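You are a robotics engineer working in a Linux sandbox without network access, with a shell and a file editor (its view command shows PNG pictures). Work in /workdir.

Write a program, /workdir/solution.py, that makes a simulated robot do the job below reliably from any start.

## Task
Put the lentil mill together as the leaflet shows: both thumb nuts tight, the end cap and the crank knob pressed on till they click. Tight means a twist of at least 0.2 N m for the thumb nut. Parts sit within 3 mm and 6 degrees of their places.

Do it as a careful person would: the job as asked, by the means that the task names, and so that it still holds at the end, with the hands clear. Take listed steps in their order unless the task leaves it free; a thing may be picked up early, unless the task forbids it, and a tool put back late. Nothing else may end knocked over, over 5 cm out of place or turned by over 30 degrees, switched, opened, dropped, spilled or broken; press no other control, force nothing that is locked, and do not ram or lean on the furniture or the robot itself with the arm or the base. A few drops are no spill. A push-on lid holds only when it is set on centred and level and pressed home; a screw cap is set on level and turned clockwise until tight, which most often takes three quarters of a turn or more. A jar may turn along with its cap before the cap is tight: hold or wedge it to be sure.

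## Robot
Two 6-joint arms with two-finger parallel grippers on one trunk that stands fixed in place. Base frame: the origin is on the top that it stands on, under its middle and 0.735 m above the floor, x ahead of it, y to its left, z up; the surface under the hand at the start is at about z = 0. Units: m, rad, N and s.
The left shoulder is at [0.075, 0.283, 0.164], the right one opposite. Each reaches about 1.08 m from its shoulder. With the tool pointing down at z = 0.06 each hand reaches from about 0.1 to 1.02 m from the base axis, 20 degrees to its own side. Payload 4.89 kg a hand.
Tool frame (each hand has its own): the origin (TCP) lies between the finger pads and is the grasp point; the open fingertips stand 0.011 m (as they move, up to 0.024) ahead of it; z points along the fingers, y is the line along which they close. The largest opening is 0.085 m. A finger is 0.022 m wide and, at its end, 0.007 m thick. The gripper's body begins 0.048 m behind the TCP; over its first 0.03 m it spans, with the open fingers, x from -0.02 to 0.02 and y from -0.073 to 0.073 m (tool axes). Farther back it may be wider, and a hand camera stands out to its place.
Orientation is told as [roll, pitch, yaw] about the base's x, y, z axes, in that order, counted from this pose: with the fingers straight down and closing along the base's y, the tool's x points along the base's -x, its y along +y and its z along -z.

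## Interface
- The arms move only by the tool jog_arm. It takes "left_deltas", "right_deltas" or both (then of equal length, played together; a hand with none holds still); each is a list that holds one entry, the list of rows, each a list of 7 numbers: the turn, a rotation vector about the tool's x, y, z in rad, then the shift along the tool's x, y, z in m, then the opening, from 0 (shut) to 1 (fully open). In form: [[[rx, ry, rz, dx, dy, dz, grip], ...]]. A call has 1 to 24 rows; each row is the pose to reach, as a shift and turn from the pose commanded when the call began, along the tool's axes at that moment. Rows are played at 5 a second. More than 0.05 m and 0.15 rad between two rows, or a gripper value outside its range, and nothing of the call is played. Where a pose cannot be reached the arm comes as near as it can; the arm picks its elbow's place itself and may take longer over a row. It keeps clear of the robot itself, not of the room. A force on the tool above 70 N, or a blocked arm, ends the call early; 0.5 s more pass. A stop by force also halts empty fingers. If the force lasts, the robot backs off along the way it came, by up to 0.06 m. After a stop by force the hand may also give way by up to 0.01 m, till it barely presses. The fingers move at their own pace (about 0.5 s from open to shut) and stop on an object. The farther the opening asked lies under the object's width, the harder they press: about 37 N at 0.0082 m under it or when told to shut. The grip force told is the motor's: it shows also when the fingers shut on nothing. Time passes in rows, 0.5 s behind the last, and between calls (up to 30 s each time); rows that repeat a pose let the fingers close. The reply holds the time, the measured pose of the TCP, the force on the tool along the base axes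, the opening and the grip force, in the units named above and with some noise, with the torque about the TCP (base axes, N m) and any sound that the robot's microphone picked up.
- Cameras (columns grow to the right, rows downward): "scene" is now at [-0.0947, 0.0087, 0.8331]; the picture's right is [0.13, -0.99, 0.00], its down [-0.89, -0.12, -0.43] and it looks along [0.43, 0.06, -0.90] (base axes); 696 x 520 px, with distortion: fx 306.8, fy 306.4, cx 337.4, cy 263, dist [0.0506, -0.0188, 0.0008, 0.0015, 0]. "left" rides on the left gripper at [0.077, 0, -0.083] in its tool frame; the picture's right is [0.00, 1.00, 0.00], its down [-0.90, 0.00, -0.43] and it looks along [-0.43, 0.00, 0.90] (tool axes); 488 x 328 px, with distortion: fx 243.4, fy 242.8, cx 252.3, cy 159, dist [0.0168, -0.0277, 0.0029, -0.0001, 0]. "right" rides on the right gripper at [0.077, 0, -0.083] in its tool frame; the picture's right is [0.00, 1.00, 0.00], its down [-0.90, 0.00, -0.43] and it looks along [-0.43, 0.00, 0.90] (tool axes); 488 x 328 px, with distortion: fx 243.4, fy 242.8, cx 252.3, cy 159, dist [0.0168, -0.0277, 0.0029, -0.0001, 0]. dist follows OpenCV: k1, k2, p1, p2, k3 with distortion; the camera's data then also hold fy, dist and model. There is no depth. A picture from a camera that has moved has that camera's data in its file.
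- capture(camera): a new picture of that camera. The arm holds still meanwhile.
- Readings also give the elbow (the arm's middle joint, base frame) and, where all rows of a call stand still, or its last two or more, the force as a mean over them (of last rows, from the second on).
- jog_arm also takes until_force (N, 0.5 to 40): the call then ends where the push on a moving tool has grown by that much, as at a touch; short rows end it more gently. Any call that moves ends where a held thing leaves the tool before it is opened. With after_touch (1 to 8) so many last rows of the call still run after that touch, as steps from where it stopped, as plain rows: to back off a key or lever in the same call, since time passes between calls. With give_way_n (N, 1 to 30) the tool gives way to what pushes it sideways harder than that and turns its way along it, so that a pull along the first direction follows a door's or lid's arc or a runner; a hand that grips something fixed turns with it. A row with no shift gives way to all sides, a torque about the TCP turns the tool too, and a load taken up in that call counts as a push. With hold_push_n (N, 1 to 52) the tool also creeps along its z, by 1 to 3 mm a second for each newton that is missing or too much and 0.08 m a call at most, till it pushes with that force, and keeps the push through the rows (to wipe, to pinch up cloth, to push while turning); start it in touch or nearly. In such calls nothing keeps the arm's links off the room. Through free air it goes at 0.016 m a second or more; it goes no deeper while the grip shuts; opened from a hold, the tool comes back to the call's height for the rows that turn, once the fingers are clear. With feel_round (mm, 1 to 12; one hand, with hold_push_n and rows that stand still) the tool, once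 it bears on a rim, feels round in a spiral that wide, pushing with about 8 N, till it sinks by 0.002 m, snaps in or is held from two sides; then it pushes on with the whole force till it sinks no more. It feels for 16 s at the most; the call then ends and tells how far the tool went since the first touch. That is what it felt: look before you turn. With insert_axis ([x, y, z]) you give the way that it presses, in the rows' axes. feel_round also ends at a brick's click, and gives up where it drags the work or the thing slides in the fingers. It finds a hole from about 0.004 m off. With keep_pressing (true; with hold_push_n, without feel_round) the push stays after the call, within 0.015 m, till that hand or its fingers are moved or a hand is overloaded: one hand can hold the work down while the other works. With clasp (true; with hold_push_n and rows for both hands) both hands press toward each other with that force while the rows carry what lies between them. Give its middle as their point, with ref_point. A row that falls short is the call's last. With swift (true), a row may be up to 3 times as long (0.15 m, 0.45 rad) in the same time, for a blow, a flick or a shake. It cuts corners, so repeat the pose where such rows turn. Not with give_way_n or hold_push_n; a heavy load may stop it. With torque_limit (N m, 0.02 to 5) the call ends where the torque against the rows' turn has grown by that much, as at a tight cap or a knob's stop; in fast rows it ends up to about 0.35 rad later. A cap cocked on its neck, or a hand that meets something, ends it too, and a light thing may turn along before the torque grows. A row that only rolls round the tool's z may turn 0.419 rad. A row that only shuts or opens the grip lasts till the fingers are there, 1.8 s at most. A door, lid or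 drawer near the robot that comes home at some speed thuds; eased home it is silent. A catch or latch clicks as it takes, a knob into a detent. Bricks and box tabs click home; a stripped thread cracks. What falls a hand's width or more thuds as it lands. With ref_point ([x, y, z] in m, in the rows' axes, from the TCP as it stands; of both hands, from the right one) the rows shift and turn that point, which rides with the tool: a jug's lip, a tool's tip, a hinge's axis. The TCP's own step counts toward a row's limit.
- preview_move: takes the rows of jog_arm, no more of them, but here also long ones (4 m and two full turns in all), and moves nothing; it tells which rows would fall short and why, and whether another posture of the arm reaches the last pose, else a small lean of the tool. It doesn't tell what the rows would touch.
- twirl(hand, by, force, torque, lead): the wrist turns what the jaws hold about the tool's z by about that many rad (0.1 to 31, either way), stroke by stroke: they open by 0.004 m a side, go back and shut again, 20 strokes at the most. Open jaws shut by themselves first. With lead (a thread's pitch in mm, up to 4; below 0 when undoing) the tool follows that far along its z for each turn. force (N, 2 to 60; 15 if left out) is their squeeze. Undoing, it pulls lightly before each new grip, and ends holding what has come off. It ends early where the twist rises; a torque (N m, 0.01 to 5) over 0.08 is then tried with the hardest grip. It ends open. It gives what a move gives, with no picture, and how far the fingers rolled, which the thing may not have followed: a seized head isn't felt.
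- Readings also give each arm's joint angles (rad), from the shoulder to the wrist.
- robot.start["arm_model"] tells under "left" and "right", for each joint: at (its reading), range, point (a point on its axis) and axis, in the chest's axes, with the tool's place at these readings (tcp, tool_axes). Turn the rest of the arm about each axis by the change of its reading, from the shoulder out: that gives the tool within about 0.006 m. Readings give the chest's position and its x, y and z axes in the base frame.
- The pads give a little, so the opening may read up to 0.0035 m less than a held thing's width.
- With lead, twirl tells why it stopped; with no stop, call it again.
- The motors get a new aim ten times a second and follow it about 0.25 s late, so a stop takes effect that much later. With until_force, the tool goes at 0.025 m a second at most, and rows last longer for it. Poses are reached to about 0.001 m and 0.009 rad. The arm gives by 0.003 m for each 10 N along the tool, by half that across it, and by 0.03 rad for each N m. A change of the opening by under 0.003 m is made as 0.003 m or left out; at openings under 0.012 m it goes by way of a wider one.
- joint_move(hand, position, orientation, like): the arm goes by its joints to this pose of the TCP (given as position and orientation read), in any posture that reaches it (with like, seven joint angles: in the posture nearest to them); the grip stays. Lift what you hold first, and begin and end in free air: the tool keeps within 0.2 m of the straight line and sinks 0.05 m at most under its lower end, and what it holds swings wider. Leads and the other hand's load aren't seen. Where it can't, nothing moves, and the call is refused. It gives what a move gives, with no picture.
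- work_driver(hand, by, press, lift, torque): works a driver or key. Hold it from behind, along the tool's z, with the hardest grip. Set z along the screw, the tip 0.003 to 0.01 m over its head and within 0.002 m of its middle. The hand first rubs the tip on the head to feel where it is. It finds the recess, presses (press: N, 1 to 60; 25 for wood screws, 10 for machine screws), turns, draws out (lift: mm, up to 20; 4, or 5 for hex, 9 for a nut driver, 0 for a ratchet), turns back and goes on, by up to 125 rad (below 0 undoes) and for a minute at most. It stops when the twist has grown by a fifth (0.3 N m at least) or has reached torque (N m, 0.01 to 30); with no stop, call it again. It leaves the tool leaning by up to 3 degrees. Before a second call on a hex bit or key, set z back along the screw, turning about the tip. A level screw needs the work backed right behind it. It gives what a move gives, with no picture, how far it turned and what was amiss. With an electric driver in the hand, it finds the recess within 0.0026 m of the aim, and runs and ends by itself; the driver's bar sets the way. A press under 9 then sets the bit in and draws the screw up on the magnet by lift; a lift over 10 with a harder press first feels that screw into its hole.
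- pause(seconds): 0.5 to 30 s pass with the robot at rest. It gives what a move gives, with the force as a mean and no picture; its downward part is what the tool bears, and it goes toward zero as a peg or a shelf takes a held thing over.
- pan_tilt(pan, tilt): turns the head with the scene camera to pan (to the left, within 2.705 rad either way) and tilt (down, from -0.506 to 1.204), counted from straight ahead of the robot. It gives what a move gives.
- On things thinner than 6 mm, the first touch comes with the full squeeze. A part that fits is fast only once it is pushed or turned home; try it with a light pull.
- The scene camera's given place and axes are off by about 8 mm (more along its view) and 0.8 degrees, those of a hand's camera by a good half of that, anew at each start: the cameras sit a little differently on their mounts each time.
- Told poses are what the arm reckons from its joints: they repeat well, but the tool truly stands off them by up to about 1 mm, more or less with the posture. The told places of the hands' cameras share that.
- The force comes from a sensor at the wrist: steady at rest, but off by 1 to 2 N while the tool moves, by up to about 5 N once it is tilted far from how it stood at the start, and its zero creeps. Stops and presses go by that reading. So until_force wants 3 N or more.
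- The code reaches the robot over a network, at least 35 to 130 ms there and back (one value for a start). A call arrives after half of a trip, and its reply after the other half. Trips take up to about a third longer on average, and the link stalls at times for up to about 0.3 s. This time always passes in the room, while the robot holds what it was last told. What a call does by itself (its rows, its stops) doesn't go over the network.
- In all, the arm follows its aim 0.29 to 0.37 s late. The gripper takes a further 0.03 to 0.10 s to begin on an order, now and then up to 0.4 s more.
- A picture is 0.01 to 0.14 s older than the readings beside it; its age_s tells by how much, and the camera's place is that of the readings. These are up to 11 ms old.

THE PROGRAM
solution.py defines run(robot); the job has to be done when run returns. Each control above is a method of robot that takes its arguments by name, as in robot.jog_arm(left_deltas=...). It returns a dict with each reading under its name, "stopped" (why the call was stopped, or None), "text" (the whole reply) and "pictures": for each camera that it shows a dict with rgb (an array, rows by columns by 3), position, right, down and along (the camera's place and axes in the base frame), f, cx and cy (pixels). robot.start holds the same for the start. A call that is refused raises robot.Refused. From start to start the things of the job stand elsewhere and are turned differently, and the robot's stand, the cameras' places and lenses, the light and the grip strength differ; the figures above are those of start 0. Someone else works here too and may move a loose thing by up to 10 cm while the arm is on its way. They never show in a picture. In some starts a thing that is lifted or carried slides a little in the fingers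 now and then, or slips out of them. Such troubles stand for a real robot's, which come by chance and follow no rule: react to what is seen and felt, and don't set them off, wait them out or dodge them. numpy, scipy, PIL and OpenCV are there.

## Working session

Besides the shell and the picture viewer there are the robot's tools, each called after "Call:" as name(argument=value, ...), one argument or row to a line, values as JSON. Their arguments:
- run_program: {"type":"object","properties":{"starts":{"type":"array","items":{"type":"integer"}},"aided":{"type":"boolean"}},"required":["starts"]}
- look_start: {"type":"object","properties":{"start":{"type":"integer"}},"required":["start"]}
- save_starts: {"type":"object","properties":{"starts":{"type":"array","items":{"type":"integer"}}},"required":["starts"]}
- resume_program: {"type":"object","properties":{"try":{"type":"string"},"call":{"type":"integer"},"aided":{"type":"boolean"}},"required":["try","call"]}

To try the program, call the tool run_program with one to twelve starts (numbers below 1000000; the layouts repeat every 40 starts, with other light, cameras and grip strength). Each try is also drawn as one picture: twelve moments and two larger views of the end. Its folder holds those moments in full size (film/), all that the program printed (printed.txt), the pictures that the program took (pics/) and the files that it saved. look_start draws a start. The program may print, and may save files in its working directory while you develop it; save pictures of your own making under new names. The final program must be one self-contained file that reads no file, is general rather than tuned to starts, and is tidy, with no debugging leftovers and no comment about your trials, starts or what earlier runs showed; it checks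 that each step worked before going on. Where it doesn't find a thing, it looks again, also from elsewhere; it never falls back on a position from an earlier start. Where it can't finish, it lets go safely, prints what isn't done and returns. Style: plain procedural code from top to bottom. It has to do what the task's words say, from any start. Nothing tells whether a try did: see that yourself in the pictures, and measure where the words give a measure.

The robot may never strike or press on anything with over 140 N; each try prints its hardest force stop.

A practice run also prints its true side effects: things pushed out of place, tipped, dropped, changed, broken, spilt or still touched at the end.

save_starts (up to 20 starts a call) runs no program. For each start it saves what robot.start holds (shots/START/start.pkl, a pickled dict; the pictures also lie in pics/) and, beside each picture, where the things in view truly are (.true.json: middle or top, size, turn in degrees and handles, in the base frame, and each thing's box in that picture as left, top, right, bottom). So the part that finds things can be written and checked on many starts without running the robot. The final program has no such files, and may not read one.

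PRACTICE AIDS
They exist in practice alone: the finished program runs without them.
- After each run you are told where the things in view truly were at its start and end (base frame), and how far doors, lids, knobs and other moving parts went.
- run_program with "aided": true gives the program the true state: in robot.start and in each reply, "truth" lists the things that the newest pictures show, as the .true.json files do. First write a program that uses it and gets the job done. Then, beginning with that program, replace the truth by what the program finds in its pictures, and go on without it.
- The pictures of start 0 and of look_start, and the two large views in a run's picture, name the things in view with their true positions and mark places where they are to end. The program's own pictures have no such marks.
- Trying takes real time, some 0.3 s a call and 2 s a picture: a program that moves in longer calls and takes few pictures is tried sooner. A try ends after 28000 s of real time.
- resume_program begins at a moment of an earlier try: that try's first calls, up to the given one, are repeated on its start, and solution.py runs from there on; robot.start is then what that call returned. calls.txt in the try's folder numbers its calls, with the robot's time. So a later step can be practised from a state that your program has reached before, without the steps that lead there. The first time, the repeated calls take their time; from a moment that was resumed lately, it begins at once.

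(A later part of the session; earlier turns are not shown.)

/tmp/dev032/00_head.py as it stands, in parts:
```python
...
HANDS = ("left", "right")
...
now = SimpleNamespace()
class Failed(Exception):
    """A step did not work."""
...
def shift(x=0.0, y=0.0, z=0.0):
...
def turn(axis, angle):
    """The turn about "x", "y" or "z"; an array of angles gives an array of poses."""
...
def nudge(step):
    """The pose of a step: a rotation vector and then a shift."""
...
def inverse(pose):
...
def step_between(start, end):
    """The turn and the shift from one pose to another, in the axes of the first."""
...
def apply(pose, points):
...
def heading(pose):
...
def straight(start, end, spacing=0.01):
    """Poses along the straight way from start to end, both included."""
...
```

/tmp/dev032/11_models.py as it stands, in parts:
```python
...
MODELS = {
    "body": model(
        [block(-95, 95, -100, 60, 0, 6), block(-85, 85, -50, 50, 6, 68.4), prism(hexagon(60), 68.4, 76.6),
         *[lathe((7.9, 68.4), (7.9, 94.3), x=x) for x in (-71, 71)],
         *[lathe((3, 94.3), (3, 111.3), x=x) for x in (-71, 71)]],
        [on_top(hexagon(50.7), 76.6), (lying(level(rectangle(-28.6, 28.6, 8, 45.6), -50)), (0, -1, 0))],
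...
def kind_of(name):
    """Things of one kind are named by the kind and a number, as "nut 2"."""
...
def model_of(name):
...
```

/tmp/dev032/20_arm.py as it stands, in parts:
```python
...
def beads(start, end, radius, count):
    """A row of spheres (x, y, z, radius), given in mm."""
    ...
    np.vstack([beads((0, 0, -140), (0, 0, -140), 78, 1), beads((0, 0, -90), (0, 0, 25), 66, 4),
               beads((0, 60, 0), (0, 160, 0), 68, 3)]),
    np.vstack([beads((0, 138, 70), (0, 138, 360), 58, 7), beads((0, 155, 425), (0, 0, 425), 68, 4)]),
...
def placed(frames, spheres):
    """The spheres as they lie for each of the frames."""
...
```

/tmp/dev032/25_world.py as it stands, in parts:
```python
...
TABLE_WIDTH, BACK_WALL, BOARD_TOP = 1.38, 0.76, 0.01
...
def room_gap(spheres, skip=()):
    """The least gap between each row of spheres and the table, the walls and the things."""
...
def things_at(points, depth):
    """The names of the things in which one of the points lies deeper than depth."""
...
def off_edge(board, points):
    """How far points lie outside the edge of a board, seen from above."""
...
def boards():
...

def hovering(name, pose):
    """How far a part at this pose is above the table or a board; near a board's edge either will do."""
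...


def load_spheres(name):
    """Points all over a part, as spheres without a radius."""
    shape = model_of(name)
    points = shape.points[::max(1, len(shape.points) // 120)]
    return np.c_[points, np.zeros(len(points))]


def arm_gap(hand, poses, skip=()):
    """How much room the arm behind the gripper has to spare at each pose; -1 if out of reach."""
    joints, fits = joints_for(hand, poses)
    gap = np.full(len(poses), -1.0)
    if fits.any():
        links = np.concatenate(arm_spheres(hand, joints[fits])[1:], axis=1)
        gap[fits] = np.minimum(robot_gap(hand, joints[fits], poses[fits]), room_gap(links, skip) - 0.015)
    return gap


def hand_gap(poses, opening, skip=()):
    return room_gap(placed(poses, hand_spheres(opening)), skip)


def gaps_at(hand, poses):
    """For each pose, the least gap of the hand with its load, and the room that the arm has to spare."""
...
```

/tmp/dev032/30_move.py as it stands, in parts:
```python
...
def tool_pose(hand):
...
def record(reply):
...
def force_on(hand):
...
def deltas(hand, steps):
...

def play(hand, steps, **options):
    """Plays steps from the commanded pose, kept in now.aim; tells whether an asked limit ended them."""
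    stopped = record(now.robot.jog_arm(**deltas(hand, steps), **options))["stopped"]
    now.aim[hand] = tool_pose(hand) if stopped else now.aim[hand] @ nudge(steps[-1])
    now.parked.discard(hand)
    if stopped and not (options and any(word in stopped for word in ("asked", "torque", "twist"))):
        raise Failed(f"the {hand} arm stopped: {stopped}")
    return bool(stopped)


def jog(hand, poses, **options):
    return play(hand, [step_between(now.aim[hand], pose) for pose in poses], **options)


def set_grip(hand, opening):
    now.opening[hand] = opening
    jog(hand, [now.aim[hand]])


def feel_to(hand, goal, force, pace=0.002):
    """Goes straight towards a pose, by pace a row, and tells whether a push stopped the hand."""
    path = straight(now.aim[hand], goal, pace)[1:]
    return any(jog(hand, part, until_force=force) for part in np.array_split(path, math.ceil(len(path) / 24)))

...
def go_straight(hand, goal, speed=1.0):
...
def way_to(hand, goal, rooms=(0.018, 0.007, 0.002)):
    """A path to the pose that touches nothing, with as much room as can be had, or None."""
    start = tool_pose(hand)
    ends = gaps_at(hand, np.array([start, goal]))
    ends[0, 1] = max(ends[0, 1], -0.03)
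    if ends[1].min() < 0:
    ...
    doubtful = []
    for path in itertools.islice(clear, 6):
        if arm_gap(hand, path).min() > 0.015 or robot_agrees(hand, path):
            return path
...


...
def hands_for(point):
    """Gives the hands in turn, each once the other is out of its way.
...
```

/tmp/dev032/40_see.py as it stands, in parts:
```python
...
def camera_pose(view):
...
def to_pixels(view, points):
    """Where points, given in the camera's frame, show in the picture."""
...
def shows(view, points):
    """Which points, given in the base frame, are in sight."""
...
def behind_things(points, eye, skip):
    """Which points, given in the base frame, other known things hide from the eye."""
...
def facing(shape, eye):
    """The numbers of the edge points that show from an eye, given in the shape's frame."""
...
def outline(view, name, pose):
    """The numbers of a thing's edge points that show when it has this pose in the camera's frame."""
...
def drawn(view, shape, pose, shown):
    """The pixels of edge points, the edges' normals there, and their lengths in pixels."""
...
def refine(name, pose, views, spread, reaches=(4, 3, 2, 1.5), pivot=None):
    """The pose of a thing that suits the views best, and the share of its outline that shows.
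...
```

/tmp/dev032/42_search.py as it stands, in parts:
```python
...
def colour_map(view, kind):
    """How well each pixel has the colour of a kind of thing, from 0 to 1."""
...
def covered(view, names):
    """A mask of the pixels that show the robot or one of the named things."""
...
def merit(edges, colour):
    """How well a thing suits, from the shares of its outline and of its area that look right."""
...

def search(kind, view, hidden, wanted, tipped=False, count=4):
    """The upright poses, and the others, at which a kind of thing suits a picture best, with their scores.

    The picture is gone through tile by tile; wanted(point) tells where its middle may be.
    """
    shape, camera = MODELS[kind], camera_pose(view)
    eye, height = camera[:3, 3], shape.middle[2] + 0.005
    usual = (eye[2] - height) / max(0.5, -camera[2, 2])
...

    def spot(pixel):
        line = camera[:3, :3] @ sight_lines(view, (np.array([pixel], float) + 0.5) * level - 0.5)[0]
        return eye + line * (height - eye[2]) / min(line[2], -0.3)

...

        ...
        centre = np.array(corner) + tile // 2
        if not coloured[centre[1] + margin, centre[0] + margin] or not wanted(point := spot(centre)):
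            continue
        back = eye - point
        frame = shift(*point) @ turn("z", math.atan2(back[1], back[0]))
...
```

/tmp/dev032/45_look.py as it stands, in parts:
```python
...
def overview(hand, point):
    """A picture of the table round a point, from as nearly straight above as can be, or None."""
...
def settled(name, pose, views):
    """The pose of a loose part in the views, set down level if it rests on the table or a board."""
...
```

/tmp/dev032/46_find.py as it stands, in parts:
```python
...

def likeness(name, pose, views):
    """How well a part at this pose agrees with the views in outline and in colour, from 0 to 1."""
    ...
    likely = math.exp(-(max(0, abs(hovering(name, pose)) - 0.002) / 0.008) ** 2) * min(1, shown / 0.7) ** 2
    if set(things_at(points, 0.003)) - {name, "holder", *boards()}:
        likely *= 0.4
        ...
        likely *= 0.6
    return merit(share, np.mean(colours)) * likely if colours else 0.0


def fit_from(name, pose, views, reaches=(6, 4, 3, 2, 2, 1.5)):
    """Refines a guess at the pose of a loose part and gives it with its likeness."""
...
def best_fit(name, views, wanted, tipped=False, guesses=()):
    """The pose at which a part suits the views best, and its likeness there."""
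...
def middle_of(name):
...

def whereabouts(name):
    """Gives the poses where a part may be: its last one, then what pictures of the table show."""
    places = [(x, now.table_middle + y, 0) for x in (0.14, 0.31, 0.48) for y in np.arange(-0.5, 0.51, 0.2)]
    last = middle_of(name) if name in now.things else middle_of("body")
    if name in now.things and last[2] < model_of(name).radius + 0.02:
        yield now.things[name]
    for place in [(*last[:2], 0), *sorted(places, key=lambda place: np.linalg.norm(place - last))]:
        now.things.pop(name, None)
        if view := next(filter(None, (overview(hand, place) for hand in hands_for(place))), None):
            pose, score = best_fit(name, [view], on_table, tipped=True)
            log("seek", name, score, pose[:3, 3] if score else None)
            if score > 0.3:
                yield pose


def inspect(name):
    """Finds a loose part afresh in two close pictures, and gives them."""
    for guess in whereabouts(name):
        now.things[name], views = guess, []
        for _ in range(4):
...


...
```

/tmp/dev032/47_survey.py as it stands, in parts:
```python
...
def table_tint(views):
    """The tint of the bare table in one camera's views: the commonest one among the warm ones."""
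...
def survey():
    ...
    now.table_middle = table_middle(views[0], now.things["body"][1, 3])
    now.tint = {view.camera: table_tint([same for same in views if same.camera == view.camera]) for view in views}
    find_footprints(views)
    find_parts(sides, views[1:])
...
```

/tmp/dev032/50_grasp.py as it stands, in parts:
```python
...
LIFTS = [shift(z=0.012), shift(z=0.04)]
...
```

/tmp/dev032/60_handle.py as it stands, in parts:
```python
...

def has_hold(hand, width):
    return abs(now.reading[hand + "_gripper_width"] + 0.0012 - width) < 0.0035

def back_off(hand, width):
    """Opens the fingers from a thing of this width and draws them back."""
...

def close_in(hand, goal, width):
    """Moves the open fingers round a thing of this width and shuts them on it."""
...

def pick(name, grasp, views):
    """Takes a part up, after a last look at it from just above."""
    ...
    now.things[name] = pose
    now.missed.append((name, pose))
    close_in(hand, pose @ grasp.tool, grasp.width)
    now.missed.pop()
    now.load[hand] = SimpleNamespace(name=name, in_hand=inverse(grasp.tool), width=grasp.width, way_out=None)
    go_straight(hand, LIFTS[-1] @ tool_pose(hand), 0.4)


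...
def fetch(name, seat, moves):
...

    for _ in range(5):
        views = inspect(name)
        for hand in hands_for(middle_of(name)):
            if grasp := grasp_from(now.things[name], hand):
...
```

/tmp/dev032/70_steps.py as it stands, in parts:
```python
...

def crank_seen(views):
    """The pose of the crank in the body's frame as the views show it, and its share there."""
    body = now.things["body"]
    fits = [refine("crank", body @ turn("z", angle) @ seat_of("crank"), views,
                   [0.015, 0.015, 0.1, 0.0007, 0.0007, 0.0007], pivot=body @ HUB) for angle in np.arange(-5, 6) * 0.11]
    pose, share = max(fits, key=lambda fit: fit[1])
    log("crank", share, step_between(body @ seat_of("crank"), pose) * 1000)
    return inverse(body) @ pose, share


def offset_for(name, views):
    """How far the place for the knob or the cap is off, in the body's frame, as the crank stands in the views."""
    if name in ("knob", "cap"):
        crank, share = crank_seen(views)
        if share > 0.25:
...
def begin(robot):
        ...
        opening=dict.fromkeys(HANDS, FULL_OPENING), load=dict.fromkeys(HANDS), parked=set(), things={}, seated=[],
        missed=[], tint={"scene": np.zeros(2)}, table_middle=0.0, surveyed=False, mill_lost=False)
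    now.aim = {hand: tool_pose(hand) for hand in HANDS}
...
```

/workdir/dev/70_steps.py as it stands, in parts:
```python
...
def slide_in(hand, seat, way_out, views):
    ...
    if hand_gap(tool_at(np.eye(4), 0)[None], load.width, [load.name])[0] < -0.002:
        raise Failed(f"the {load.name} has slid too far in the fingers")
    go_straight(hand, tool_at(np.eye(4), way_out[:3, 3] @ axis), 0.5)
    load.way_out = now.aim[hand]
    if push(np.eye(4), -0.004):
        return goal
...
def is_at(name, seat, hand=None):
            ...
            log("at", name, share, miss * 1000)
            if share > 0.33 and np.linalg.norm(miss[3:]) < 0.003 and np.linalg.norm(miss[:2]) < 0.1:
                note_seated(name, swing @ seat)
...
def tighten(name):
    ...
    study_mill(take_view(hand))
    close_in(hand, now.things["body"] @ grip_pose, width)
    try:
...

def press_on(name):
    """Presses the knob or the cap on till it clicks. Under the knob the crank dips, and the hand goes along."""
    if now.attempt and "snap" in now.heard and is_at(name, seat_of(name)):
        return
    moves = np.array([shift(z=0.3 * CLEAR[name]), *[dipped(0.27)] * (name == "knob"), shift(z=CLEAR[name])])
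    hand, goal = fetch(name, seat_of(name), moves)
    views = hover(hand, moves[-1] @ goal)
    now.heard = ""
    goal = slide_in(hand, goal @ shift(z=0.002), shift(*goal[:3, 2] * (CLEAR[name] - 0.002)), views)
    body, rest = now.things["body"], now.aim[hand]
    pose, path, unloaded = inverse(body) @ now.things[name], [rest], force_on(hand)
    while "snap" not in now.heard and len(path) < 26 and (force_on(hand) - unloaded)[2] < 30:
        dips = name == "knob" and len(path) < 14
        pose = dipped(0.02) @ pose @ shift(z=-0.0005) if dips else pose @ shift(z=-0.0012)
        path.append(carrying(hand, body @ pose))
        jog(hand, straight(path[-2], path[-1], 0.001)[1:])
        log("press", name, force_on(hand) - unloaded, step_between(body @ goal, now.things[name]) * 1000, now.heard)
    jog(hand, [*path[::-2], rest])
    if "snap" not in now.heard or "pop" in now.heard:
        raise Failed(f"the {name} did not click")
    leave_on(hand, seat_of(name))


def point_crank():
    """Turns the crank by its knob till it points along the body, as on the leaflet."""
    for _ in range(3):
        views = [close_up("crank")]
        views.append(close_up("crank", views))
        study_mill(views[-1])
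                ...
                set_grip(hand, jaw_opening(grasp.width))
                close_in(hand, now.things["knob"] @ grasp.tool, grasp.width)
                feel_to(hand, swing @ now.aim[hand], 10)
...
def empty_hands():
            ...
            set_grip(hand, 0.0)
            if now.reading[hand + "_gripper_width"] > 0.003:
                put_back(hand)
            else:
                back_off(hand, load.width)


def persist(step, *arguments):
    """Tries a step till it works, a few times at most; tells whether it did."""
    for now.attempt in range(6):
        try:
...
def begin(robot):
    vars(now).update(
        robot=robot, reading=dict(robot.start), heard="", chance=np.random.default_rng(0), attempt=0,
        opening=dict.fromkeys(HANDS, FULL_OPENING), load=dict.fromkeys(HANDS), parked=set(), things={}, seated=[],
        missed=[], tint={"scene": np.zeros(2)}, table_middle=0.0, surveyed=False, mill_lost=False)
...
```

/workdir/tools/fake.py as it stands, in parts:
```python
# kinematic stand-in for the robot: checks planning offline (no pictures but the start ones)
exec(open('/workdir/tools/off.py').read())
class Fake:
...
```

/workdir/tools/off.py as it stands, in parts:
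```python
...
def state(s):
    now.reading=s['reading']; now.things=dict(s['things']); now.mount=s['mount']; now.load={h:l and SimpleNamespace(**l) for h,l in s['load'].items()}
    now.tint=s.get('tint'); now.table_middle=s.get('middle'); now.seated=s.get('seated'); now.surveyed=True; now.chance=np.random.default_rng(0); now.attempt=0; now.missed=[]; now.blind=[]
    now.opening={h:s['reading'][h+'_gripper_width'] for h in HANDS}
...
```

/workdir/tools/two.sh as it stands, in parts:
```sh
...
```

```bash
cd /workdir && python3 - <<'E'
exec(open('tools/ed.py').read())
cut('46_find.py','def likeness','    if set(things_at(points, 0.003))','''def shown_share(name, pose, view):
    """How much of a part's outline nothing hides in a view."""
    shape, local = model_of(name), inverse(camera_pose(view)) @ pose
    part, whole = (drawn(view, shape, local, numbers)[2].sum()
                   for numbers in (outline(view, name, local), facing(shape, inverse(local)[:3, 3])))
    return part / (whole + 1e-9)


def colour_share(name, pose, views):
    """How much of what shows of a part at this pose has its colour."""
    points, colours = apply(pose, model_of(name).inside), []
    kind = "ring" if name == "spindle" and abs(pose[2, 2]) > 0.4 else kind_of(name)
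    for view in views:
        camera = camera_pose(view)
        seen = points[shows(view, points) & ~behind_things(points, camera[:3, 3], [name])]
        column, row = to_pixels(view, apply(inverse(camera), seen)).round().astype(int).T
        colours += list(colour_map(view, kind)[row, column])
    return np.mean(colours) if colours else 0.0


def likeness(name, pose, views):
    """How well a loose part at this pose agrees with the views and with how it can lie, from 0 to 1."""
    points, standing = apply(pose, model_of(name).inside), name == "spindle" and abs(pose[2, 2]) > 0.4
    likely = math.exp(-(max(0, abs(hovering(name, pose)) - 0.002) / 0.008) ** 2)
    likely *= min(1, sum(shown_share(name, pose, view) for view in views) / 0.7) ** 2
''')
sub('46_find.py','''    return merit(share, np.mean(colours)) * likely if colours else 0.0''','''    return likely * merit(refine(name, pose, views, [1e-4] * 6, (1.5,))[1], colour_share(name, pose, views))''')
cut('70_steps.py','def crank_seen','def offset_for','''def crank_seen(views):
    """The pose of the crank in the body's frame as the views show it, and its share there."""
    body = now.things["body"]
    fits = [refine("crank", body @ turn("z", angle) @ seat_of("crank"), views,
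                   [0.015, 0.015, 0.1, 0.0007, 0.0007, 0.0007], pivot=body @ HUB) for angle in np.arange(-5, 6) * 0.11]
    shown = np.array([sum(shown_share("crank", pose, view) for view in views) for pose, _ in fits])
    swings = np.array([heading(inverse(now.things["crank"]) @ pose) for pose, _ in fits])
    shares = np.array([share for _, share in fits]) * np.sqrt(shown / max(0.4, shown.max())) - 0.25 * np.abs(swings)
    pose, share = fits[shares.argmax()][0], shares.max()
    log("crank", share, step_between(body @ seat_of("crank"), pose) * 1000)
    return inverse(body) @ pose, share


''')
E
cat > /tmp/at.py <<'E'
exec(open('/workdir/tools/cmp.py').read().split("if __name__")[0])
import re
log=lambda *a:None
R=[]
for d in sorted(glob.glob('/workdir/runs/03[12]*'))[int(sys.argv[1])::2]:
    A={int(m[1]):m[2] for l in open(d+'/log.txt') if (m:=re.match(r'\[(\d+) \d+s\] at (\w+( \d(?= \d))?) ',l))}
    for s in shots(d[14:]):
        if s['call'] in A:
            name=A[s['call']]; v=state(s); 
            if name not in now.things: continue
            t=diff(s,name); ok=bool(t) and np.linalg.norm(t[0])<(5 if name not in('knob','crank') else 12) if name!='drawer' else bool(t) and np.linalg.norm(t[0])<6
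            seat=inverse(now.things['body'])@now.things[name]
            study_mill(v); now.things[name]=now.things['body']@seat
            swing = turn("z", heading(crank_seen([v])[0])) if name == "crank" else offset_for(name, [v])
            place = now.things["body"] @ swing @ seat
            pose, share = refine(name, place, [v], [0.02, 0.02, 0.04, 0.001, 0.001, 0.002]); miss=step_between(place,pose)
            R.append((kind_of(name),ok,share,colour_share(name,pose,[v]),shown_share(name,pose,v),np.linalg.norm(miss[3:])*1000,np.linalg.norm(miss[:2]),d[14:],s['call']))
pickle.dump(R,open('/tmp/at%s.pkl'%sys.argv[1],'wb'))
E
time tools/two.sh /tmp/at.py; cat > /tmp/at2.py <<'E'
import pickle,numpy as np
R=pickle.load(open('/tmp/at0.pkl','rb'))+pickle.load(open('/tmp/at1.pkl','rb'))
for k in 'drawer spindle cone ring hopper nut sleeve crank knob cap'.split():
    for ok in (True,False):
        r=sorted([x for x in R if x[0]==k and x[1]==ok],key=lambda x:x[2]*(1 if ok else -1))
        print(k,ok,len(r),' '.join('%.0f/%.0f/%.0f/%.1f'%(x[2]*100,x[3]*100,x[4]*100,x[5]) for x in r[:6]), 'mincol %.2f maxmiss %.1f'%(min(x[3] for x in r),max(x[5] for x in r)) if ok else 'maxcol %.2f'%max([x[3] for x in r] or [0]))
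E
python3 /tmp/at2.py
```

```text
Traceback (most recent call last):
  File "/tmp/at.py", line 17, in <module>
    R.append((kind_of(name),ok,share,colour_share(name,pose,[v]),shown_share(name,pose,v),np.linalg.norm(miss[3:])*1000,np.linalg.norm(miss[:2]),d[14:],s['call']))
                                     ~~~~~~~~~~~~^^^^^^^^^^^^^^^
  File "/workdir/dev/46_find.py", line 25, in colour_share
    colours += list(colour_map(view, kind)[row, column])
                    ~~~~~~~~~~^^^^^^^^^^^^
  File "/workdir/dev/42_search.py", line 26, in colour_map
    hues = np.dstack([red - green, blue - green, green - np.log(around + 8.0)]) - [*now.tint[view.camera], 0]
                                                                                    ~~~~~~~~^^^^^^^^^^^^^
KeyError: 'right'
real	1m14.488s
user	2m16.846s
sys	0m6.130s
Traceback (most recent call last):
  File "/tmp/at2.py", line 2, in <module>
    R=pickle.load(open('/tmp/at0.pkl','rb'))+pickle.load(open('/tmp/at1.pkl','rb'))
                  ~~~~^^^^^^^^^^^^^^^^^^^^^
FileNotFoundError: [Errno 2] No such file or directory: '/tmp/at0.pkl'
```

```bash
cd /workdir && python3 - <<'E'
exec(open('tools/ed.py').read())
sub('47_survey.py','''    now.tint = {view.camera: table_tint([same for same in views if same.camera == view.camera]) for view in views}
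''','''    for camera in {view.camera for view in views}:
        now.tint[camera] = table_tint([view for view in views if view.camera == camera])
''')
sub('70_steps.py','''tint={"scene": np.zeros(2)}''','''tint=dict.fromkeys((*HANDS, "scene"), (0, 0))''')
s=open('tools/off.py').read(); s=s.replace("now.tint=s.get('tint');","now.tint={'left':(0,0),'right':(0,0),**s.get('tint')};").replace("now.missed=[]; now.blind=[]","now.missed=[]; now.blind=[h for h in HANDS if h not in s.get('tint') and len(s.get('tint'))>1]"); open('tools/off.py','w').write(s)
E
tools/two.sh /tmp/at.py; python3 /tmp/at2.py
```

```text
drawer True 24 0/0/0/0.0 64/0/36/0.6 64/16/47/0.8 67/26/62/2.0 67/22/52/1.4 70/74/68/1.6 mincol 0.00 maxmiss 2.2
drawer False 14 24/0/69/1.8 23/0/69/1.5 22/0/67/1.5 22/0/70/2.3 15/0/69/2.8 15/0/64/0.4 maxcol 0.00
spindle True 20 45/55/74/0.6 48/19/78/0.3 51/61/74/0.7 52/52/74/0.6 53/34/75/0.2 54/44/74/0.3 mincol 0.19 maxmiss 0.7
spindle False 12 17/30/78/0.6 13/21/74/0.4 13/24/78/0.7 12/28/77/1.1 8/30/78/1.4 8/18/78/1.0 maxcol 0.31
cone True 20 54/91/80/0.5 57/91/82/0.6 58/54/81/0.5 58/100/57/0.5 59/99/81/0.7 61/92/81/0.5 mincol 0.54 maxmiss 1.2
cone False 8 25/100/60/0.1 19/56/60/0.1 16/40/58/0.8 16/76/59/0.5 15/40/54/0.3 15/54/59/0.8 maxcol 1.00
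ring True 20 75/96/100/2.5 76/100/100/2.5 80/100/97/2.1 82/73/91/1.8 83/100/100/2.1 84/100/96/2.0 mincol 0.73 maxmiss 2.5
ring False 8 22/86/73/0.6 21/88/77/2.3 17/84/76/2.3 16/93/75/2.7 15/78/76/0.5 14/89/70/1.6 maxcol 0.93
hopper True 20 64/64/94/1.1 66/59/96/0.9 67/64/95/1.0 67/63/96/1.0 67/78/95/1.0 68/50/96/0.8 mincol 0.50 maxmiss 1.6
hopper False 9 20/0/95/0.7 18/0/96/1.9 16/2/96/4.2 16/0/94/1.6 15/0/94/0.5 15/0/95/0.8 maxcol 0.02
nut True 81 0/0/0/0.0 42/84/100/0.4 44/100/100/0.1 44/87/100/0.6 46/88/100/0.2 47/87/100/0.7 mincol 0.00 maxmiss 1.6
nut False 7 12/0/100/0.4 12/0/100/1.7 11/0/100/1.9 11/0/100/1.8 10/0/100/1.6 10/0/100/1.5 maxcol 0.00
sleeve True 19 43/87/85/0.8 51/72/100/1.1 51/68/100/0.7 52/70/97/1.0 56/78/100/0.4 56/74/82/0.9 mincol 0.43 maxmiss 1.1
sleeve False 10 38/62/63/2.7 34/48/61/2.4 29/89/63/1.6 27/83/62/1.4 19/64/82/0.9 17/79/63/0.8 maxcol 0.89
crank True 24 53/3/97/1.1 57/10/93/1.5 58/34/97/1.1 58/0/98/0.8 58/4/97/1.2 59/11/95/1.2 mincol 0.00 maxmiss 1.6
crank False 17 22/6/97/0.2 21/0/97/2.5 21/0/97/0.9 20/0/96/1.4 20/0/97/0.7 19/0/98/0.6 maxcol 0.06
knob True 26 6/57/89/0.9 12/100/100/1.1 13/99/100/1.4 28/92/100/1.5 30/98/100/1.1 30/100/100/1.9 mincol 0.57 maxmiss 3.0
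knob False 0  maxcol 0.00
cap True 20 0/0/0/0.0 47/100/100/1.2 50/100/100/1.1 56/100/100/1.5 56/100/100/2.1 58/100/100/1.7 mincol 0.00 maxmiss 2.2
cap False 6 22/50/79/2.5 18/71/79/1.9 18/43/81/1.4 15/41/99/1.1 14/16/100/1.2 9/26/97/0.7 maxcol 0.71
```

```bash
cd /workdir && cat > /tmp/sp.py <<'E'
exec(open('/workdir/tools/cmp.py').read().split("if __name__")[0])
import re
log=lambda *a:None
w=float(sys.argv[2]) if sys.argv[1]=='1' else 1.0
sh=MODELS['spindle']; long=(np.abs(sh.tangents[:,2])>0.9)&(sh.points[:,2]>0.024)&(sh.points[:,2]<0.104); sh.lengths[long]*=w
print('weight',w)
for run in ('032_start21','032_start0','032_start10','031_start14'):
    calls=[int(m[1]) for l in open(f'/workdir/runs/{run}/log.txt') if (m:=re.match(r'\[(\d+) \d+s\] (inspect|pregrasp) spindle ',l))]
    S=[s for s in shots(run) if s['call'] in calls and (t:=true_of(s,'spindle')) and t['tilt']>60]
    out=[]
    for a,b in zip(S,S[1:]):
        if true_of(a,'spindle')['centre']!=true_of(b,'spindle')['centre']: continue
        va=state(a); vb=state(b); c=np.array(true_of(b,'spindle')['centre'])
        pose,score=best_fit('spindle',[va,vb],lambda p:np.linalg.norm(p-c)<0.05,True)
        pose=settled('spindle',pose,[va,vb])[0]
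        flip=max(fit_from('spindle',pose@shift(z=0.122+d)@turn('x',math.pi),[va,vb],(4,3,2,1.5))[1] for d in(-.005,0,.005))
        out.append('%d: %.2f/%.2f e%.0f d%d'%(b['call'],score,flip,np.linalg.norm(apply(pose,sh.middle)-c)*1000,math.degrees(math.atan2(pose[1,2],pose[0,2]))))
    print(run,' | '.join(out),flush=True)
E
time tools/two.sh /tmp/sp.py 0.35
```

```text
weight 1.0
032_start21 148: 0.05/0.02 e236 d97 | 154: 0.01/0.01 e238 d89 | 163: 0.00/0.00 e237 d0 | 167: 0.00/0.00 e237 d0 | 172: 0.00/0.00 e237 d0 | 183: 0.00/0.00 e238 d22 | 185: 0.05/0.00 e236 d136 | 188: 0.05/0.00 e235 d137 | 197: 0.02/0.00 e235 d4 | 200: 0.04/0.01 e237 d37 | 202: 0.02/0.02 e238 d28 | 216: 0.03/0.01 e232 d-140 | 224: 0.05/0.01 e233 d-123 | 226: 0.04/0.00 e236 d107 | 232: 0.02/0.01 e232 d83
032_start0 137: 0.10/0.03 e94 d171 | 140: 0.04/0.01 e88 d25
032_start10 
031_start14 96: 0.02/0.01 e129 d85 | 100: 0.02/0.01 e130 d-83 | 110: 0.03/0.01 e130 d102 | 112: 0.02/0.01 e131 d133 | 114: 0.02/0.01 e130 d141 | 117: 0.02/0.00 e132 d-98 | 125: 0.04/0.01 e127 d-111 | 129: 0.03/0.01 e128 d-77 | 132: 0.09/0.03 e131 d24 | 138: 0.05/0.03 e132 d5 | 140: 0.02/0.01 e132 d68 | 147: 0.02/0.01 e131 d-165 | 153: 0.03/0.01 e130 d-142 | 155: 0.04/0.01 e132 d-146 | 161: 0.05/0.01 e130 d168 | 163: 0.05/0.02 e131 d148 | 165: 0.04/0.01 e131 d-34 | 167: 0.08/0.02 e128 d106 | 176: 0.02/0.01 e131 d136 | 183: 0.04/0.01 e128 d-161 | 185: 0.05/0.01 e132 d59 | 188: 0.07/0.02 e136 d86 | 193: 0.04/0.03 e131 d81 | 201: 0.04/0.01 e132 d94 | 203: 0.05/0.01 e131 d130 | 205: 0.05/0.02 e133 d-15 | 207: 0.00/0.01 e130 d126 | 214: 0.08/0.02 e132 d118 | 221: 0.04/0.01 e132 d41 | 229: 0.04/0.01 e131 d0 | 237: 0.01/0.01 e129 d148 | 239: 0.01/0.00 e129 d148 | 241: 0.03/0.00 e128 d-101 | 249: 0.02/0.00 e130 d169 | 251: 0.00/0.00 e130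 d0 | 257: 0.00/0.00 e130 d0 | 259: 0.01/0.00 e130 d130 | 261: 0.01/0.00 e130 d130 | 264: 0.00/0.00 e130 d0 | 271: 0.00/0.00 e130 d0 | 280: 0.00/0.00 e130 d0 | 284: 0.00/0.00 e130 d0 | 287: 0.02/0.00 e134 d-52 | 290: 0.02/0.00 e134 d-52 | 306: 0.00/0.00 e130 d0 | 308: 0.00/0.00 e130 d0 | 316: 0.00/0.00 e130 d0 | 318: 0.00/0.00 e130 d0 | 324: 0.00/0.00 e130 d0 | 326: 0.00/0.00 e130 d0 | 333: 0.00/0.00 e130 d0 | 339: 0.00/0.00 e130 d0 | 345: 0.00/0.00 e130 d0 | 347: 0.00/0.00 e130 d83 | 349: 0.00/0.00 e130 d83 | 351: 0.00/0.00 e130 d0 | 357: 0.00/0.00 e130 d0 | 359: 0.00/0.00 e130 d0 | 365: 0.00/0.00 e130 d0 | 373: 0.00/0.00 e130 d0 | 375: 0.00/0.00 e130 d0 | 377: 0.00/0.00 e130 d0 | 379: 0.00/0.00 e130 d0 | 385: 0.00/0.00 e130 d0 | 387: 0.00/0.00 e130 d0 | 395: 0.00/0.00 e130 d0 | 397: 0.00/0.00 e130 d0 | 399: 0.00/0.00 e130 d0 | 401: 0.00/0.00 e130 d0 | 409: 0.00/0.00 e130 d0 | 412: 0.00/0.00 e130 d0 | 419: 0.00/0.00 e130 d0 | 427: 0.00/0.00 e130 d0 | 429: 0.00/0.00 e130 d0 | 436: 0.02/0.01 e129 d-8 | 439: 0.06/0.02 e131 d120
weight 0.35
032_start21 148: 0.09/0.04 e236 d103 | 154: 0.02/0.01 e238 d89 | 163: 0.00/0.00 e237 d0 | 167: 0.00/0.00 e237 d0 | 172: 0.00/0.00 e237 d0 | 183: 0.00/0.00 e238 d22 | 185: 0.06/0.00 e236 d136 | 188: 0.06/0.00 e235 d136 | 197: 0.02/0.00 e236 d-5 | 200: 0.07/0.01 e237 d27 | 202: 0.02/0.02 e238 d28 | 216: 0.09/0.02 e235 d72 | 224: 0.06/0.02 e233 d-108 | 226: 0.07/0.00 e236 d107 | 232: 0.04/0.01 e232 d83
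032_start0 137: 0.07/0.02 e97 d-127 | 140: 0.05/0.01 e97 d45
032_start10 
031_start14 96: 0.03/0.01 e132 d-92 | 100: 0.03/0.01 e127 d-135 | 110: 0.04/0.01 e130 d101 | 112: 0.03/0.01 e131 d132 | 114: 0.04/0.01 e130 d141 | 117: 0.04/0.00 e132 d-100 | 125: 0.04/0.01 e130 d-131 | 129: 0.04/0.01 e128 d-101 | 132: 0.07/0.04 e131 d25 | 138: 0.08/0.04 e132 d-20 | 140: 0.04/0.02 e132 d70 | 147: 0.04/0.02 e131 d132 | 153: 0.05/0.01 e131 d-160 | 155: 0.05/0.02 e132 d-131 | 161: 0.08/0.02 e130 d170 | 163: 0.09/0.03 e130 d160 | 165: 0.12/0.02 e132 d87 | 167: 0.13/0.02 e128 d106 | 176: 0.03/0.00 e130 d86 | 183: 0.05/0.02 e129 d-32 | 185: 0.07/0.03 e134 d119 | 188: 0.11/0.03 e136 d86 | 193: 0.08/0.04 e131 d90 | 201: 0.08/0.03 e132 d94 | 203: 0.05/0.02 e128 d-74 | 205: 0.04/0.01 e133 d-37 | 207: 0.01/0.00 e130 d78 | 214: 0.12/0.04 e132 d119 | 221: 0.05/0.02 e132 d35 | 229: 0.06/0.02 e130 d137 | 237: 0.01/0.01 e129 d148 | 239: 0.01/0.01 e129 d148 | 241: 0.05/0.03 e129 d-108 | 249: 0.05/0.01 e131 d-146 | 251: 0.00/0.00 e130 d0 | 257: 0.00/0.00 e130 d0 | 259: 0.01/0.00 e130 d129 | 261: 0.01/0.00 e130 d129 | 264: 0.00/0.00 e130 d0 | 271: 0.00/0.00 e130 d0 | 280: 0.00/0.00 e130 d0 | 284: 0.00/0.00 e130 d0 | 287: 0.02/0.00 e129 d111 | 290: 0.02/0.00 e129 d111 | 306: 0.00/0.00 e130 d0 | 308: 0.00/0.00 e130 d0 | 316: 0.00/0.00 e130 d0 | 318: 0.00/0.00 e130 d0 | 324: 0.00/0.00 e130 d0 | 326: 0.00/0.00 e130 d0 | 333: 0.00/0.00 e130 d0 | 339: 0.00/0.00 e130 d0 | 345: 0.00/0.00 e130 d0 | 347: 0.01/0.00 e130 d83 | 349: 0.01/0.00 e130 d83 | 351: 0.00/0.00 e130 d0 | 357: 0.00/0.00 e130 d0 | 359: 0.00/0.00 e130 d0 | 365: 0.00/0.00 e130 d0 | 373: 0.00/0.00 e130 d0 | 375: 0.00/0.00 e130 d0 | 377: 0.00/0.00 e130 d0 | 379: 0.00/0.00 e130 d0 | 385: 0.00/0.00 e130 d0 | 387: 0.00/0.00 e130 d0 | 395: 0.00/0.00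 e130 d0 | 397: 0.00/0.00 e130 d0 | 399: 0.00/0.00 e130 d0 | 401: 0.00/0.00 e130 d0 | 409: 0.00/0.00 e130 d0 | 412: 0.00/0.00 e130 d0 | 419: 0.00/0.00 e130 d0 | 427: 0.00/0.00 e130 d0 | 429: 0.00/0.00 e130 d0 | 436: 0.03/0.01 e130 d124 | 439: 0.08/0.02 e133 d102
real	1m58.473s
user	3m48.496s
sys	0m0.807s
```

```bash
cd /workdir && cat > /tmp/t.py <<'E'
exec(open('/workdir/tools/cmp.py').read().split("if __name__")[0])
S={s['call']:s for s in shots('032_start21')}
va=state(S[148]); vb=state(S[154]); P=now.things['spindle']; print(now.blind,now.tint)
print(likeness('spindle',P,[va,vb]),colour_share('spindle',P,[vb]),shown_share('spindle',P,vb))
c=middle_of('spindle')
print([[round(float(x[0]),2) for x in g] for g in search('spindle',vb,covered(vb,[]),lambda p:np.linalg.norm(p-c)<0.05,True)])
pose,score=best_fit('spindle',[va,vb],lambda p:np.linalg.norm(p-c)<0.05,True); print(score,pose[:3,3])
E
python3 /tmp/t.py; sed -n '/^def best_fit/,/^def middle/p' dev/46_find.py | head -20
```

```text
[] {'left': array([ 0.2 , -0.32], dtype=float32), 'right': array([ 0.22, -0.35], dtype=float32), 'scene': array([ 0.23, -0.38], dtype=float32)}
0.6065548362198514 1.0 0.9999999999986022
[[], []]
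0.005180555055856852 [0.34 0.42 0.01]
def best_fit(name, views, wanted, tipped=False, guesses=()):
    """The pose at which a part suits the views best, and its likeness there."""
    kind = kind_of(name)
    others = [other for other in now.things if other != name and kind_of(other) not in ("board", "holder")]
    others += ["holder"] * ("holder" in now.things and name != "spindle")
    found = [search(kind, view, covered(view, others), wanted, tipped) for view in views]
    guesses = [*guesses, *[now.things["holder"]] * (name == "spindle")] if "holder" in now.things else list(guesses)
    for group in zip(*found):
        entries = sorted(itertools.chain(*group), key=lambda entry: -entry[0])
        guesses += [pose for k, (_, pose) in enumerate(entries)
                    if not any(is_same(kind, pose, other, 0.004, 0.3) for _, other in entries[:k])][:10]
    fits = [fit_from(name, pose, views) for pose in guesses]
    return polished(name, *max(fits, key=lambda fit: fit[1]), views) if fits else (None, 0.0)


def middle_of(name):
```

```bash
cd /workdir && python3 - <<'E'
exec(open('tools/ed.py').read())
sub('20_arm.py','beads((0, 60, 0), (0, 160, 0), 68, 3)','beads((0, 60, 0), (0, 150, 0), 86, 3)')
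# search on other floors, wanted at two heights
sub('42_search.py','def search(kind, view, hidden, wanted, tipped=False, count=4):','def search(kind, view, hidden, wanted, tipped=False, floor=0.0, count=4):')
sub('42_search.py','''    The picture is gone through tile by tile; wanted(point) tells where its middle may be.
''','''    The picture is gone through tile by tile; wanted(point) tells where the thing's middle may be,
    and floor at about what height it rests.
''')
sub('42_search.py','camera[:3, 3], shape.middle[2] + 0.005','camera[:3, 3], floor + shape.middle[2] + 0.005')
sub('42_search.py','    def spot(pixel):','    def spot(pixel, z=height):')
sub('42_search.py','return eye + line * (height - eye[2]) / min(line[2], -0.3)','return eye + line * (z - eye[2]) / min(line[2], -0.3)')
sub('42_search.py','''        if not coloured[centre[1] + margin, centre[0] + margin] or not wanted(point := spot(centre)):
            continue
''','''        if not coloured[centre[1] + margin, centre[0] + margin]:
            continue
        if not (wanted(point := spot(centre)) or wanted(spot(centre, floor + 0.01))):
            continue
''')
cut('46_find.py','def best_fit','    for group in zip','''def best_fit(name, views, wanted, tipped=False, guesses=(), floor=0.0):
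    """The pose at which a part suits the views best, and its likeness there."""
    kind = kind_of(name)
    bearers = {name, *boards(), *["holder"] * (name == "spindle"), *["body", "hopper", "ring"] * (floor > 0)}
    found = [search(kind, view, covered(view, set(now.things) - bearers), wanted, tipped, floor) for view in views]
    guesses = [*guesses, now.things["holder"]] if name == "spindle" and "holder" in now.things else list(guesses)
''')
cut('46_find.py','def whereabouts','def inspect','''def whereabouts(name):
    """Gives the poses where a part may be: its last one, then what pictures of the table and the mill show."""
    axis = now.things["body"][:2, 3]
    places = [(x, now.table_middle + y, 0) for x in (0.14, 0.31, 0.48) for y in np.arange(-0.5, 0.51, 0.2)]
    places += [(*axis, floor) for floor in (0.07, 0.097, 0.138)[:1 + ("ring" in now.seated) + ("hopper" in now.seated)]]
    last = middle_of(name if name in now.things else "body")
    if name in now.things and hovering(name, now.things[name]) < 0.01:
        yield now.things[name]
    for place in [(*last[:2], 0), *sorted(places, key=lambda place: np.linalg.norm(place - last))]:
        now.things.pop(name, None)
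        if view := next(filter(None, (overview(hand, place) for hand in hands_for(place))), None):
            wanted = (lambda point: np.linalg.norm(point[:2] - axis) < 0.1) if place[2] else on_table
            pose, score = best_fit(name, [view], wanted, tipped=True, floor=place[2])
            log("seek", name, place[2], score, pose[:3, 3] if score else None)
            if score > 0.3:
                yield pose


''')
cut('25_world.py','def hovering','def arm_gap','''def load_spheres(name):
    """Points all over a part, as spheres without a radius."""
    shape = model_of(name)
    points = shape.points[::max(1, len(shape.points) // 120)]
    return np.c_[points, np.zeros(len(points))]


def hovering(name, pose):
    """How far a part at this pose is from resting on something; below 0 if it is sunk in the table or a board.

    Near a board's edge both the board and the table will do.
    """
    corners = apply(pose, model_of(name).corners)
    outside = np.min([off_edge(board, corners) for board in boards()], axis=0)
    least, most = ((corners[:, 2] - BOARD_TOP * (outside < margin)).min() for margin in (0.004, -0.004))
    if least > 0.012:
        least = min(least, room_gap(placed(pose[None], load_spheres(name)), [name])[0])
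    return min(max(0.0, least), most)


''')
sub('60_handle.py','''    for _ in range(5):
        views = inspect(name)
''','''    for other in loose_parts():
        if other != name and hovering(other, now.things[other]) > 0.01:
            inspect(other)
    for _ in range(5):
        views = inspect(name)
''')
cut('60_handle.py','def close_in','def pick','''def close_in(hand, name, goal, width):
    """Moves the open fingers round a part of this width and shuts them on it."""
    go_straight(hand, goal @ shift(z=-0.03))
    if not feel_to(hand, goal, 6, 0.004):
        set_grip(hand, 0.0)
        log("grip", now.reading[hand + "_gripper_width"], now.reading[hand + "_gripper_force"])
        if abs(now.reading[hand + "_gripper_width"] + 0.0012 - width) < 0.0035:
            return
        if is_empty(hand):
            now.missed.append((name, now.things[name]))
    log("no hold", step_between(goal, tool_pose(hand)) * 1000, force_on(hand))
    back_off(hand, width)
    raise Failed(f"the fingers did not get their hold on the {name}")


''')
cut('60_handle.py','def has_hold','def back_off','''def is_empty(hand):
    """Whether the fingers, told to shut, have nothing between them."""
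    return now.reading[hand + "_gripper_width"] < 0.003


''')
sub('60_handle.py','''    now.missed.append((name, pose))
    close_in(hand, pose @ grasp.tool, grasp.width)
    now.missed.pop()
''','''    close_in(hand, name, pose @ grasp.tool, grasp.width)
''')
sub('60_handle.py','''    go_straight(hand, LIFTS[-1] @ tool_pose(hand), 0.4)
''','''    rises = [shift(z=height) @ tool_pose(hand) for height in np.arange(LIFTS[-1][2, 3], 0.17, 0.02)]
    go_straight(hand, rises[np.argmax(gaps_at(hand, np.array(rises)).min(axis=1) > -0.002)], 0.4)
''')
sub('70_steps.py','close_in(hand, now.things["body"] @ grip_pose, width)','close_in(hand, name, now.things["body"] @ grip_pose, width)')
sub('70_steps.py','close_in(hand, now.things["knob"] @ grasp.tool, grasp.width)','close_in(hand, "knob", now.things["knob"] @ grasp.tool, grasp.width)')
sub('70_steps.py','''            if now.reading[hand + "_gripper_width"] > 0.003:
                put_back(hand)
            else:
                back_off(hand, load.width)
''','''            if is_empty(hand):
                back_off(hand, load.width)
            else:
                put_back(hand)
''')
sub('70_steps.py','if share > 0.33 and np.linalg.norm(miss[3:]) < 0.003 and np.linalg.norm(miss[:2]) < 0.1:','if share > 0.32 + 50 * np.linalg.norm(miss[3:]) and np.abs(miss[3:]).max() < 0.003 and math.hypot(*miss[:2]) < 0.1:')
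sub('70_steps.py','''        raise Failed(f"the {load.name} has slid too far in the fingers")
''','''        raise Failed(f"the {load.name} has slid too far in the fingers")
    if arm_gap(hand, np.array([tool_at(np.eye(4), 0), tool_at(way_out, 0)])).min() < -0.008:
        raise Failed(f"the arm has no room to fit the {load.name}")
''')
cut('70_steps.py','def press_on','def point_crank','''def press_on(name):
    """Presses the knob or the cap on till it clicks. Under the knob the crank dips, and the hand goes along."""
    if name in now.seated:
        return
    moves = np.array([shift(z=0.3 * CLEAR[name]), *[dipped(0.27)] * (name == "knob"), shift(z=CLEAR[name])])
    hand, goal = fetch(name, seat_of(name), moves)
    views = hover(hand, moves[-1] @ goal)
    now.heard = ""
    goal = slide_in(hand, goal @ shift(z=0.002), shift(*goal[:3, 2] * (CLEAR[name] - 0.002)), views)
    body, rest = now.things["body"], now.aim[hand]
    pose, path, unloaded = inverse(body) @ now.things[name], [rest], force_on(hand)
    while "snap" not in now.heard and len(path) < 26:
        push = (force_on(hand) - unloaded)[2]
        if push > 30 or (push < 2 and len(path) > 7):
            break
        dips = name == "knob" and len(path) < 14
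        pose = dipped(0.02) @ pose @ shift(z=-0.0005) if dips else pose @ shift(z=-0.0012)
        path.append(carrying(hand, body @ pose))
        jog(hand, straight(path[-2], path[-1], 0.001)[1:])
        log("press", name, force_on(hand) - unloaded, step_between(body @ goal, now.things[name]) * 1000, now.heard)
    jog(hand, [*path[::-2], rest])
    if "snap" not in now.heard:
        raise Failed(f"the {name} did not click")
    note_seated(name, goal @ shift(z=-0.002))
    back_off(hand, now.load[hand].width)


''')
cut('30_move.py','def play','def jog','''def play(hand, steps, **options):
    """Plays steps from the commanded pose, kept in now.aim; tells whether an asked limit ended them."""
    way = [now.aim[hand] @ nudge(step) for step in [np.zeros(6), *steps]]
    stopped = record(now.robot.jog_arm(**deltas(hand, steps), **options))["stopped"]
    now.aim[hand] = tool_pose(hand) if stopped else way[-1]
    now.parked.discard(hand)
    if stopped and not (options and any(word in stopped for word in ("asked", "torque", "twist"))):
        if "blocked" in stopped:
            retreat(hand, way)
        raise Failed(f"the {hand} arm stopped: {stopped}")
    return bool(stopped)


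def retreat(hand, way):
    """Takes a blocked arm a little back along the way that it came."""
    now.bumps += 1
    reached = np.argmin([np.linalg.norm(pose - now.aim[hand]) for pose in way])
    back = straight(now.aim[hand], way[max(0, reached - 2)], 0.015)[1:25]
    record(now.robot.jog_arm(**deltas(hand, [step_between(now.aim[hand], pose) for pose in back])))
    now.aim[hand] = tool_pose(hand)


''')
sub('30_move.py','''    for path in itertools.islice(clear, 6):
''','''    for path in itertools.islice(clear, now.bumps % 4, 7):
''')
sub('30_move.py','''as much room as can be had, or None."""''','''as much room as can be had, or None.

    After each bump another one is taken.
    """''')
sub('70_steps.py','''    for now.attempt in range(6):''','''    now.bumps = 0
    for now.attempt in range(6):''')
sub('70_steps.py','''attempt=0,
''','''attempt=0, bumps=0,
''')
s=open('tools/off.py').read(); s=s.replace("now.missed=[];","now.missed=[]; now.bumps=0;"); open('tools/off.py','w').write(s)
E
sed -i 's/^for run in (.*/for run in ("032_start21","032_start0","031_start14"):/; s/^    out=\[\]/    out=[]; S=S[:15]/' /tmp/sp.py; time tools/two.sh /tmp/sp.py 0.35;  sed -n '/checkpoint press_on_knob/,/aside cap/p' runs/032_start28/log.txt | grep -v "<short> prev" | cut -c1-150 | head -12; sed -n '/INJECT crank/,/did not get/p' runs/032_start27/log.txt | grep -v "<short> prev" | cut -c1-150 | tail -7
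```

```text
weight 1.0
032_start21 148: 0.56/0.50 e1 d-107 | 154: 0.63/0.55 e1 d-107 | 163: 0.60/0.54 e1 d-107 | 167: 0.62/0.60 e1 d-107 | 172: 0.66/0.60 e1 d-107 | 183: 0.67/0.54 e1 d-107 | 185: 0.60/0.51 e2 d-107 | 188: 0.47/0.42 e12 d73 | 197: 0.57/0.46 e1 d-107 | 200: 0.47/0.38 e4 d-107 | 202: 0.43/0.43 e7 d-104 | 216: 0.57/0.53 e3 d-104 | 224: 0.49/0.46 e6 d-104
032_start0 137: 0.57/0.53 e1 d22 | 140: 0.52/0.52 e4 d22
031_start14 96: 0.50/0.44 e1 d-138 | 100: 0.54/0.47 e2 d-137 | 110: 0.57/0.50 e2 d-137 | 112: 0.57/0.52 e4 d-139 | 114: 0.55/0.54 e8 d-134 | 117: 0.55/0.46 e1 d-137 | 125: 0.46/0.50 e11 d42 | 129: 0.53/0.47 e1 d-137 | 132: 0.60/0.51 e2 d-137 | 138: 0.68/0.58 e2 d-137 | 140: 0.55/0.52 e2 d-137 | 147: 0.58/0.50 e2 d-138 | 153: 0.43/0.39 e22 d36 | 155: 0.39/0.38 e9 d-142
weight 0.35
032_start21 148: 0.49/0.39 e1 d-107 | 154: 0.56/0.42 e1 d-107 | 163: 0.53/0.44 e1 d-107 | 167: 0.51/0.47 e1 d-107 | 172: 0.58/0.47 e1 d-107 | 183: 0.61/0.41 e1 d-107 | 185: 0.54/0.39 e1 d-107 | 188: 0.40/0.37 e9 d-107 | 197: 0.50/0.37 e1 d-107 | 200: 0.40/0.32 e1 d-106 | 202: 0.41/0.34 e4 d-104 | 216: 0.46/0.42 e6 d-109 | 224: 0.41/0.37 e5 d-104
032_start0 137: 0.22/0.10 e8 d22 | 140: 0.43/0.42 e4 d22
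031_start14 96: 0.44/0.37 e1 d-137 | 100: 0.50/0.38 e1 d-137 | 110: 0.53/0.41 e2 d-137 | 112: 0.49/0.42 e1 d-137 | 114: 0.40/0.40 e5 d-136 | 117: 0.40/0.36 e2 d-137 | 125: 0.46/0.34 e2 d-137 | 129: 0.47/0.38 e1 d-138 | 132: 0.53/0.40 e2 d-138 | 138: 0.57/0.44 e2 d-137 | 140: 0.47/0.42 e1 d-137 | 147: 0.52/0.41 e2 d-138 | 153: 0.53/0.38 e1 d-137 | 155: 0.50/0.42 e2 d-137
[536 1402s] checkpoint press_on_knob cpu 552
[539 1410s] inspect cap 0.4624 0.4624 [2534.46  -19.05  608.56  -23.99    4.92   43.55]
[541 1415s] inspect cap 0.3283 0.3985 0.2202 [1523.6   125.69 -498.45    0.15   27.55    7.45]
[543 1421s] inspect cap 0.2947 0.2376 0.3436 [ 51.68 -49.48 183.55   0.35  -0.06   0.17]
[545 1426s] inspect cap 0.3513 0.3512 0.3517 [-3032.11   185.13   481.87    -0.48    -1.88    16.82]
[548 1437s] pregrasp cap right 0.2505 [ -49.76 -126.43  106.8     3.5    -1.53    0.84] tool [-0.04  0.26 -0.97] 0.016 2.186
[551 1442s] grip 0 17.4
[553 1445s] !! press_on cap: the fingers did not get their hold
[557 1454s] mill 0.6545 [ 0.48  0.3  -0.74  0.63 -0.07  1.04]
[557 1454s] crank 0.4755 [  0.66   2.66 -10.53   0.48   1.13   0.33]
[557 1454s] at cap 0.1398 [-0.22 -0.64  0.23  0.53  0.81  0.69]
[559 1459s] inspect cap 0.3661 0.3661 [-1061.67   771.19  -335.17   -12.48    -2.76     4.09]
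[499 1444s] seek crank 0.226 [ 0.3  -0.01  0.02]
[503 1456s] seek crank 0.4534 [0.49 0.15 0.  ]
[507 1469s] inspect crank 0.5511 0.5511 [-70.94 -12.22   7.55   1.84  -1.15   3.13]
[509 1474s] inspect crank 0.4906 0.5126 0.4743 [-133.07   -6.5     2.13   -1.42   -1.09   -0.51]
[512 1482s] pregrasp crank left 0.4924 [  2.02 -22.57  -1.98  -0.57   0.12  -0.76] tool [ 0.27  0.11 -0.96] 0.02 2.145
[515 1488s] grip 0 34
[517 1491s] !! put_on crank: the fingers did not get their hold
real	3m44.373s
user	7m18.823s
sys	0m1.022s
```

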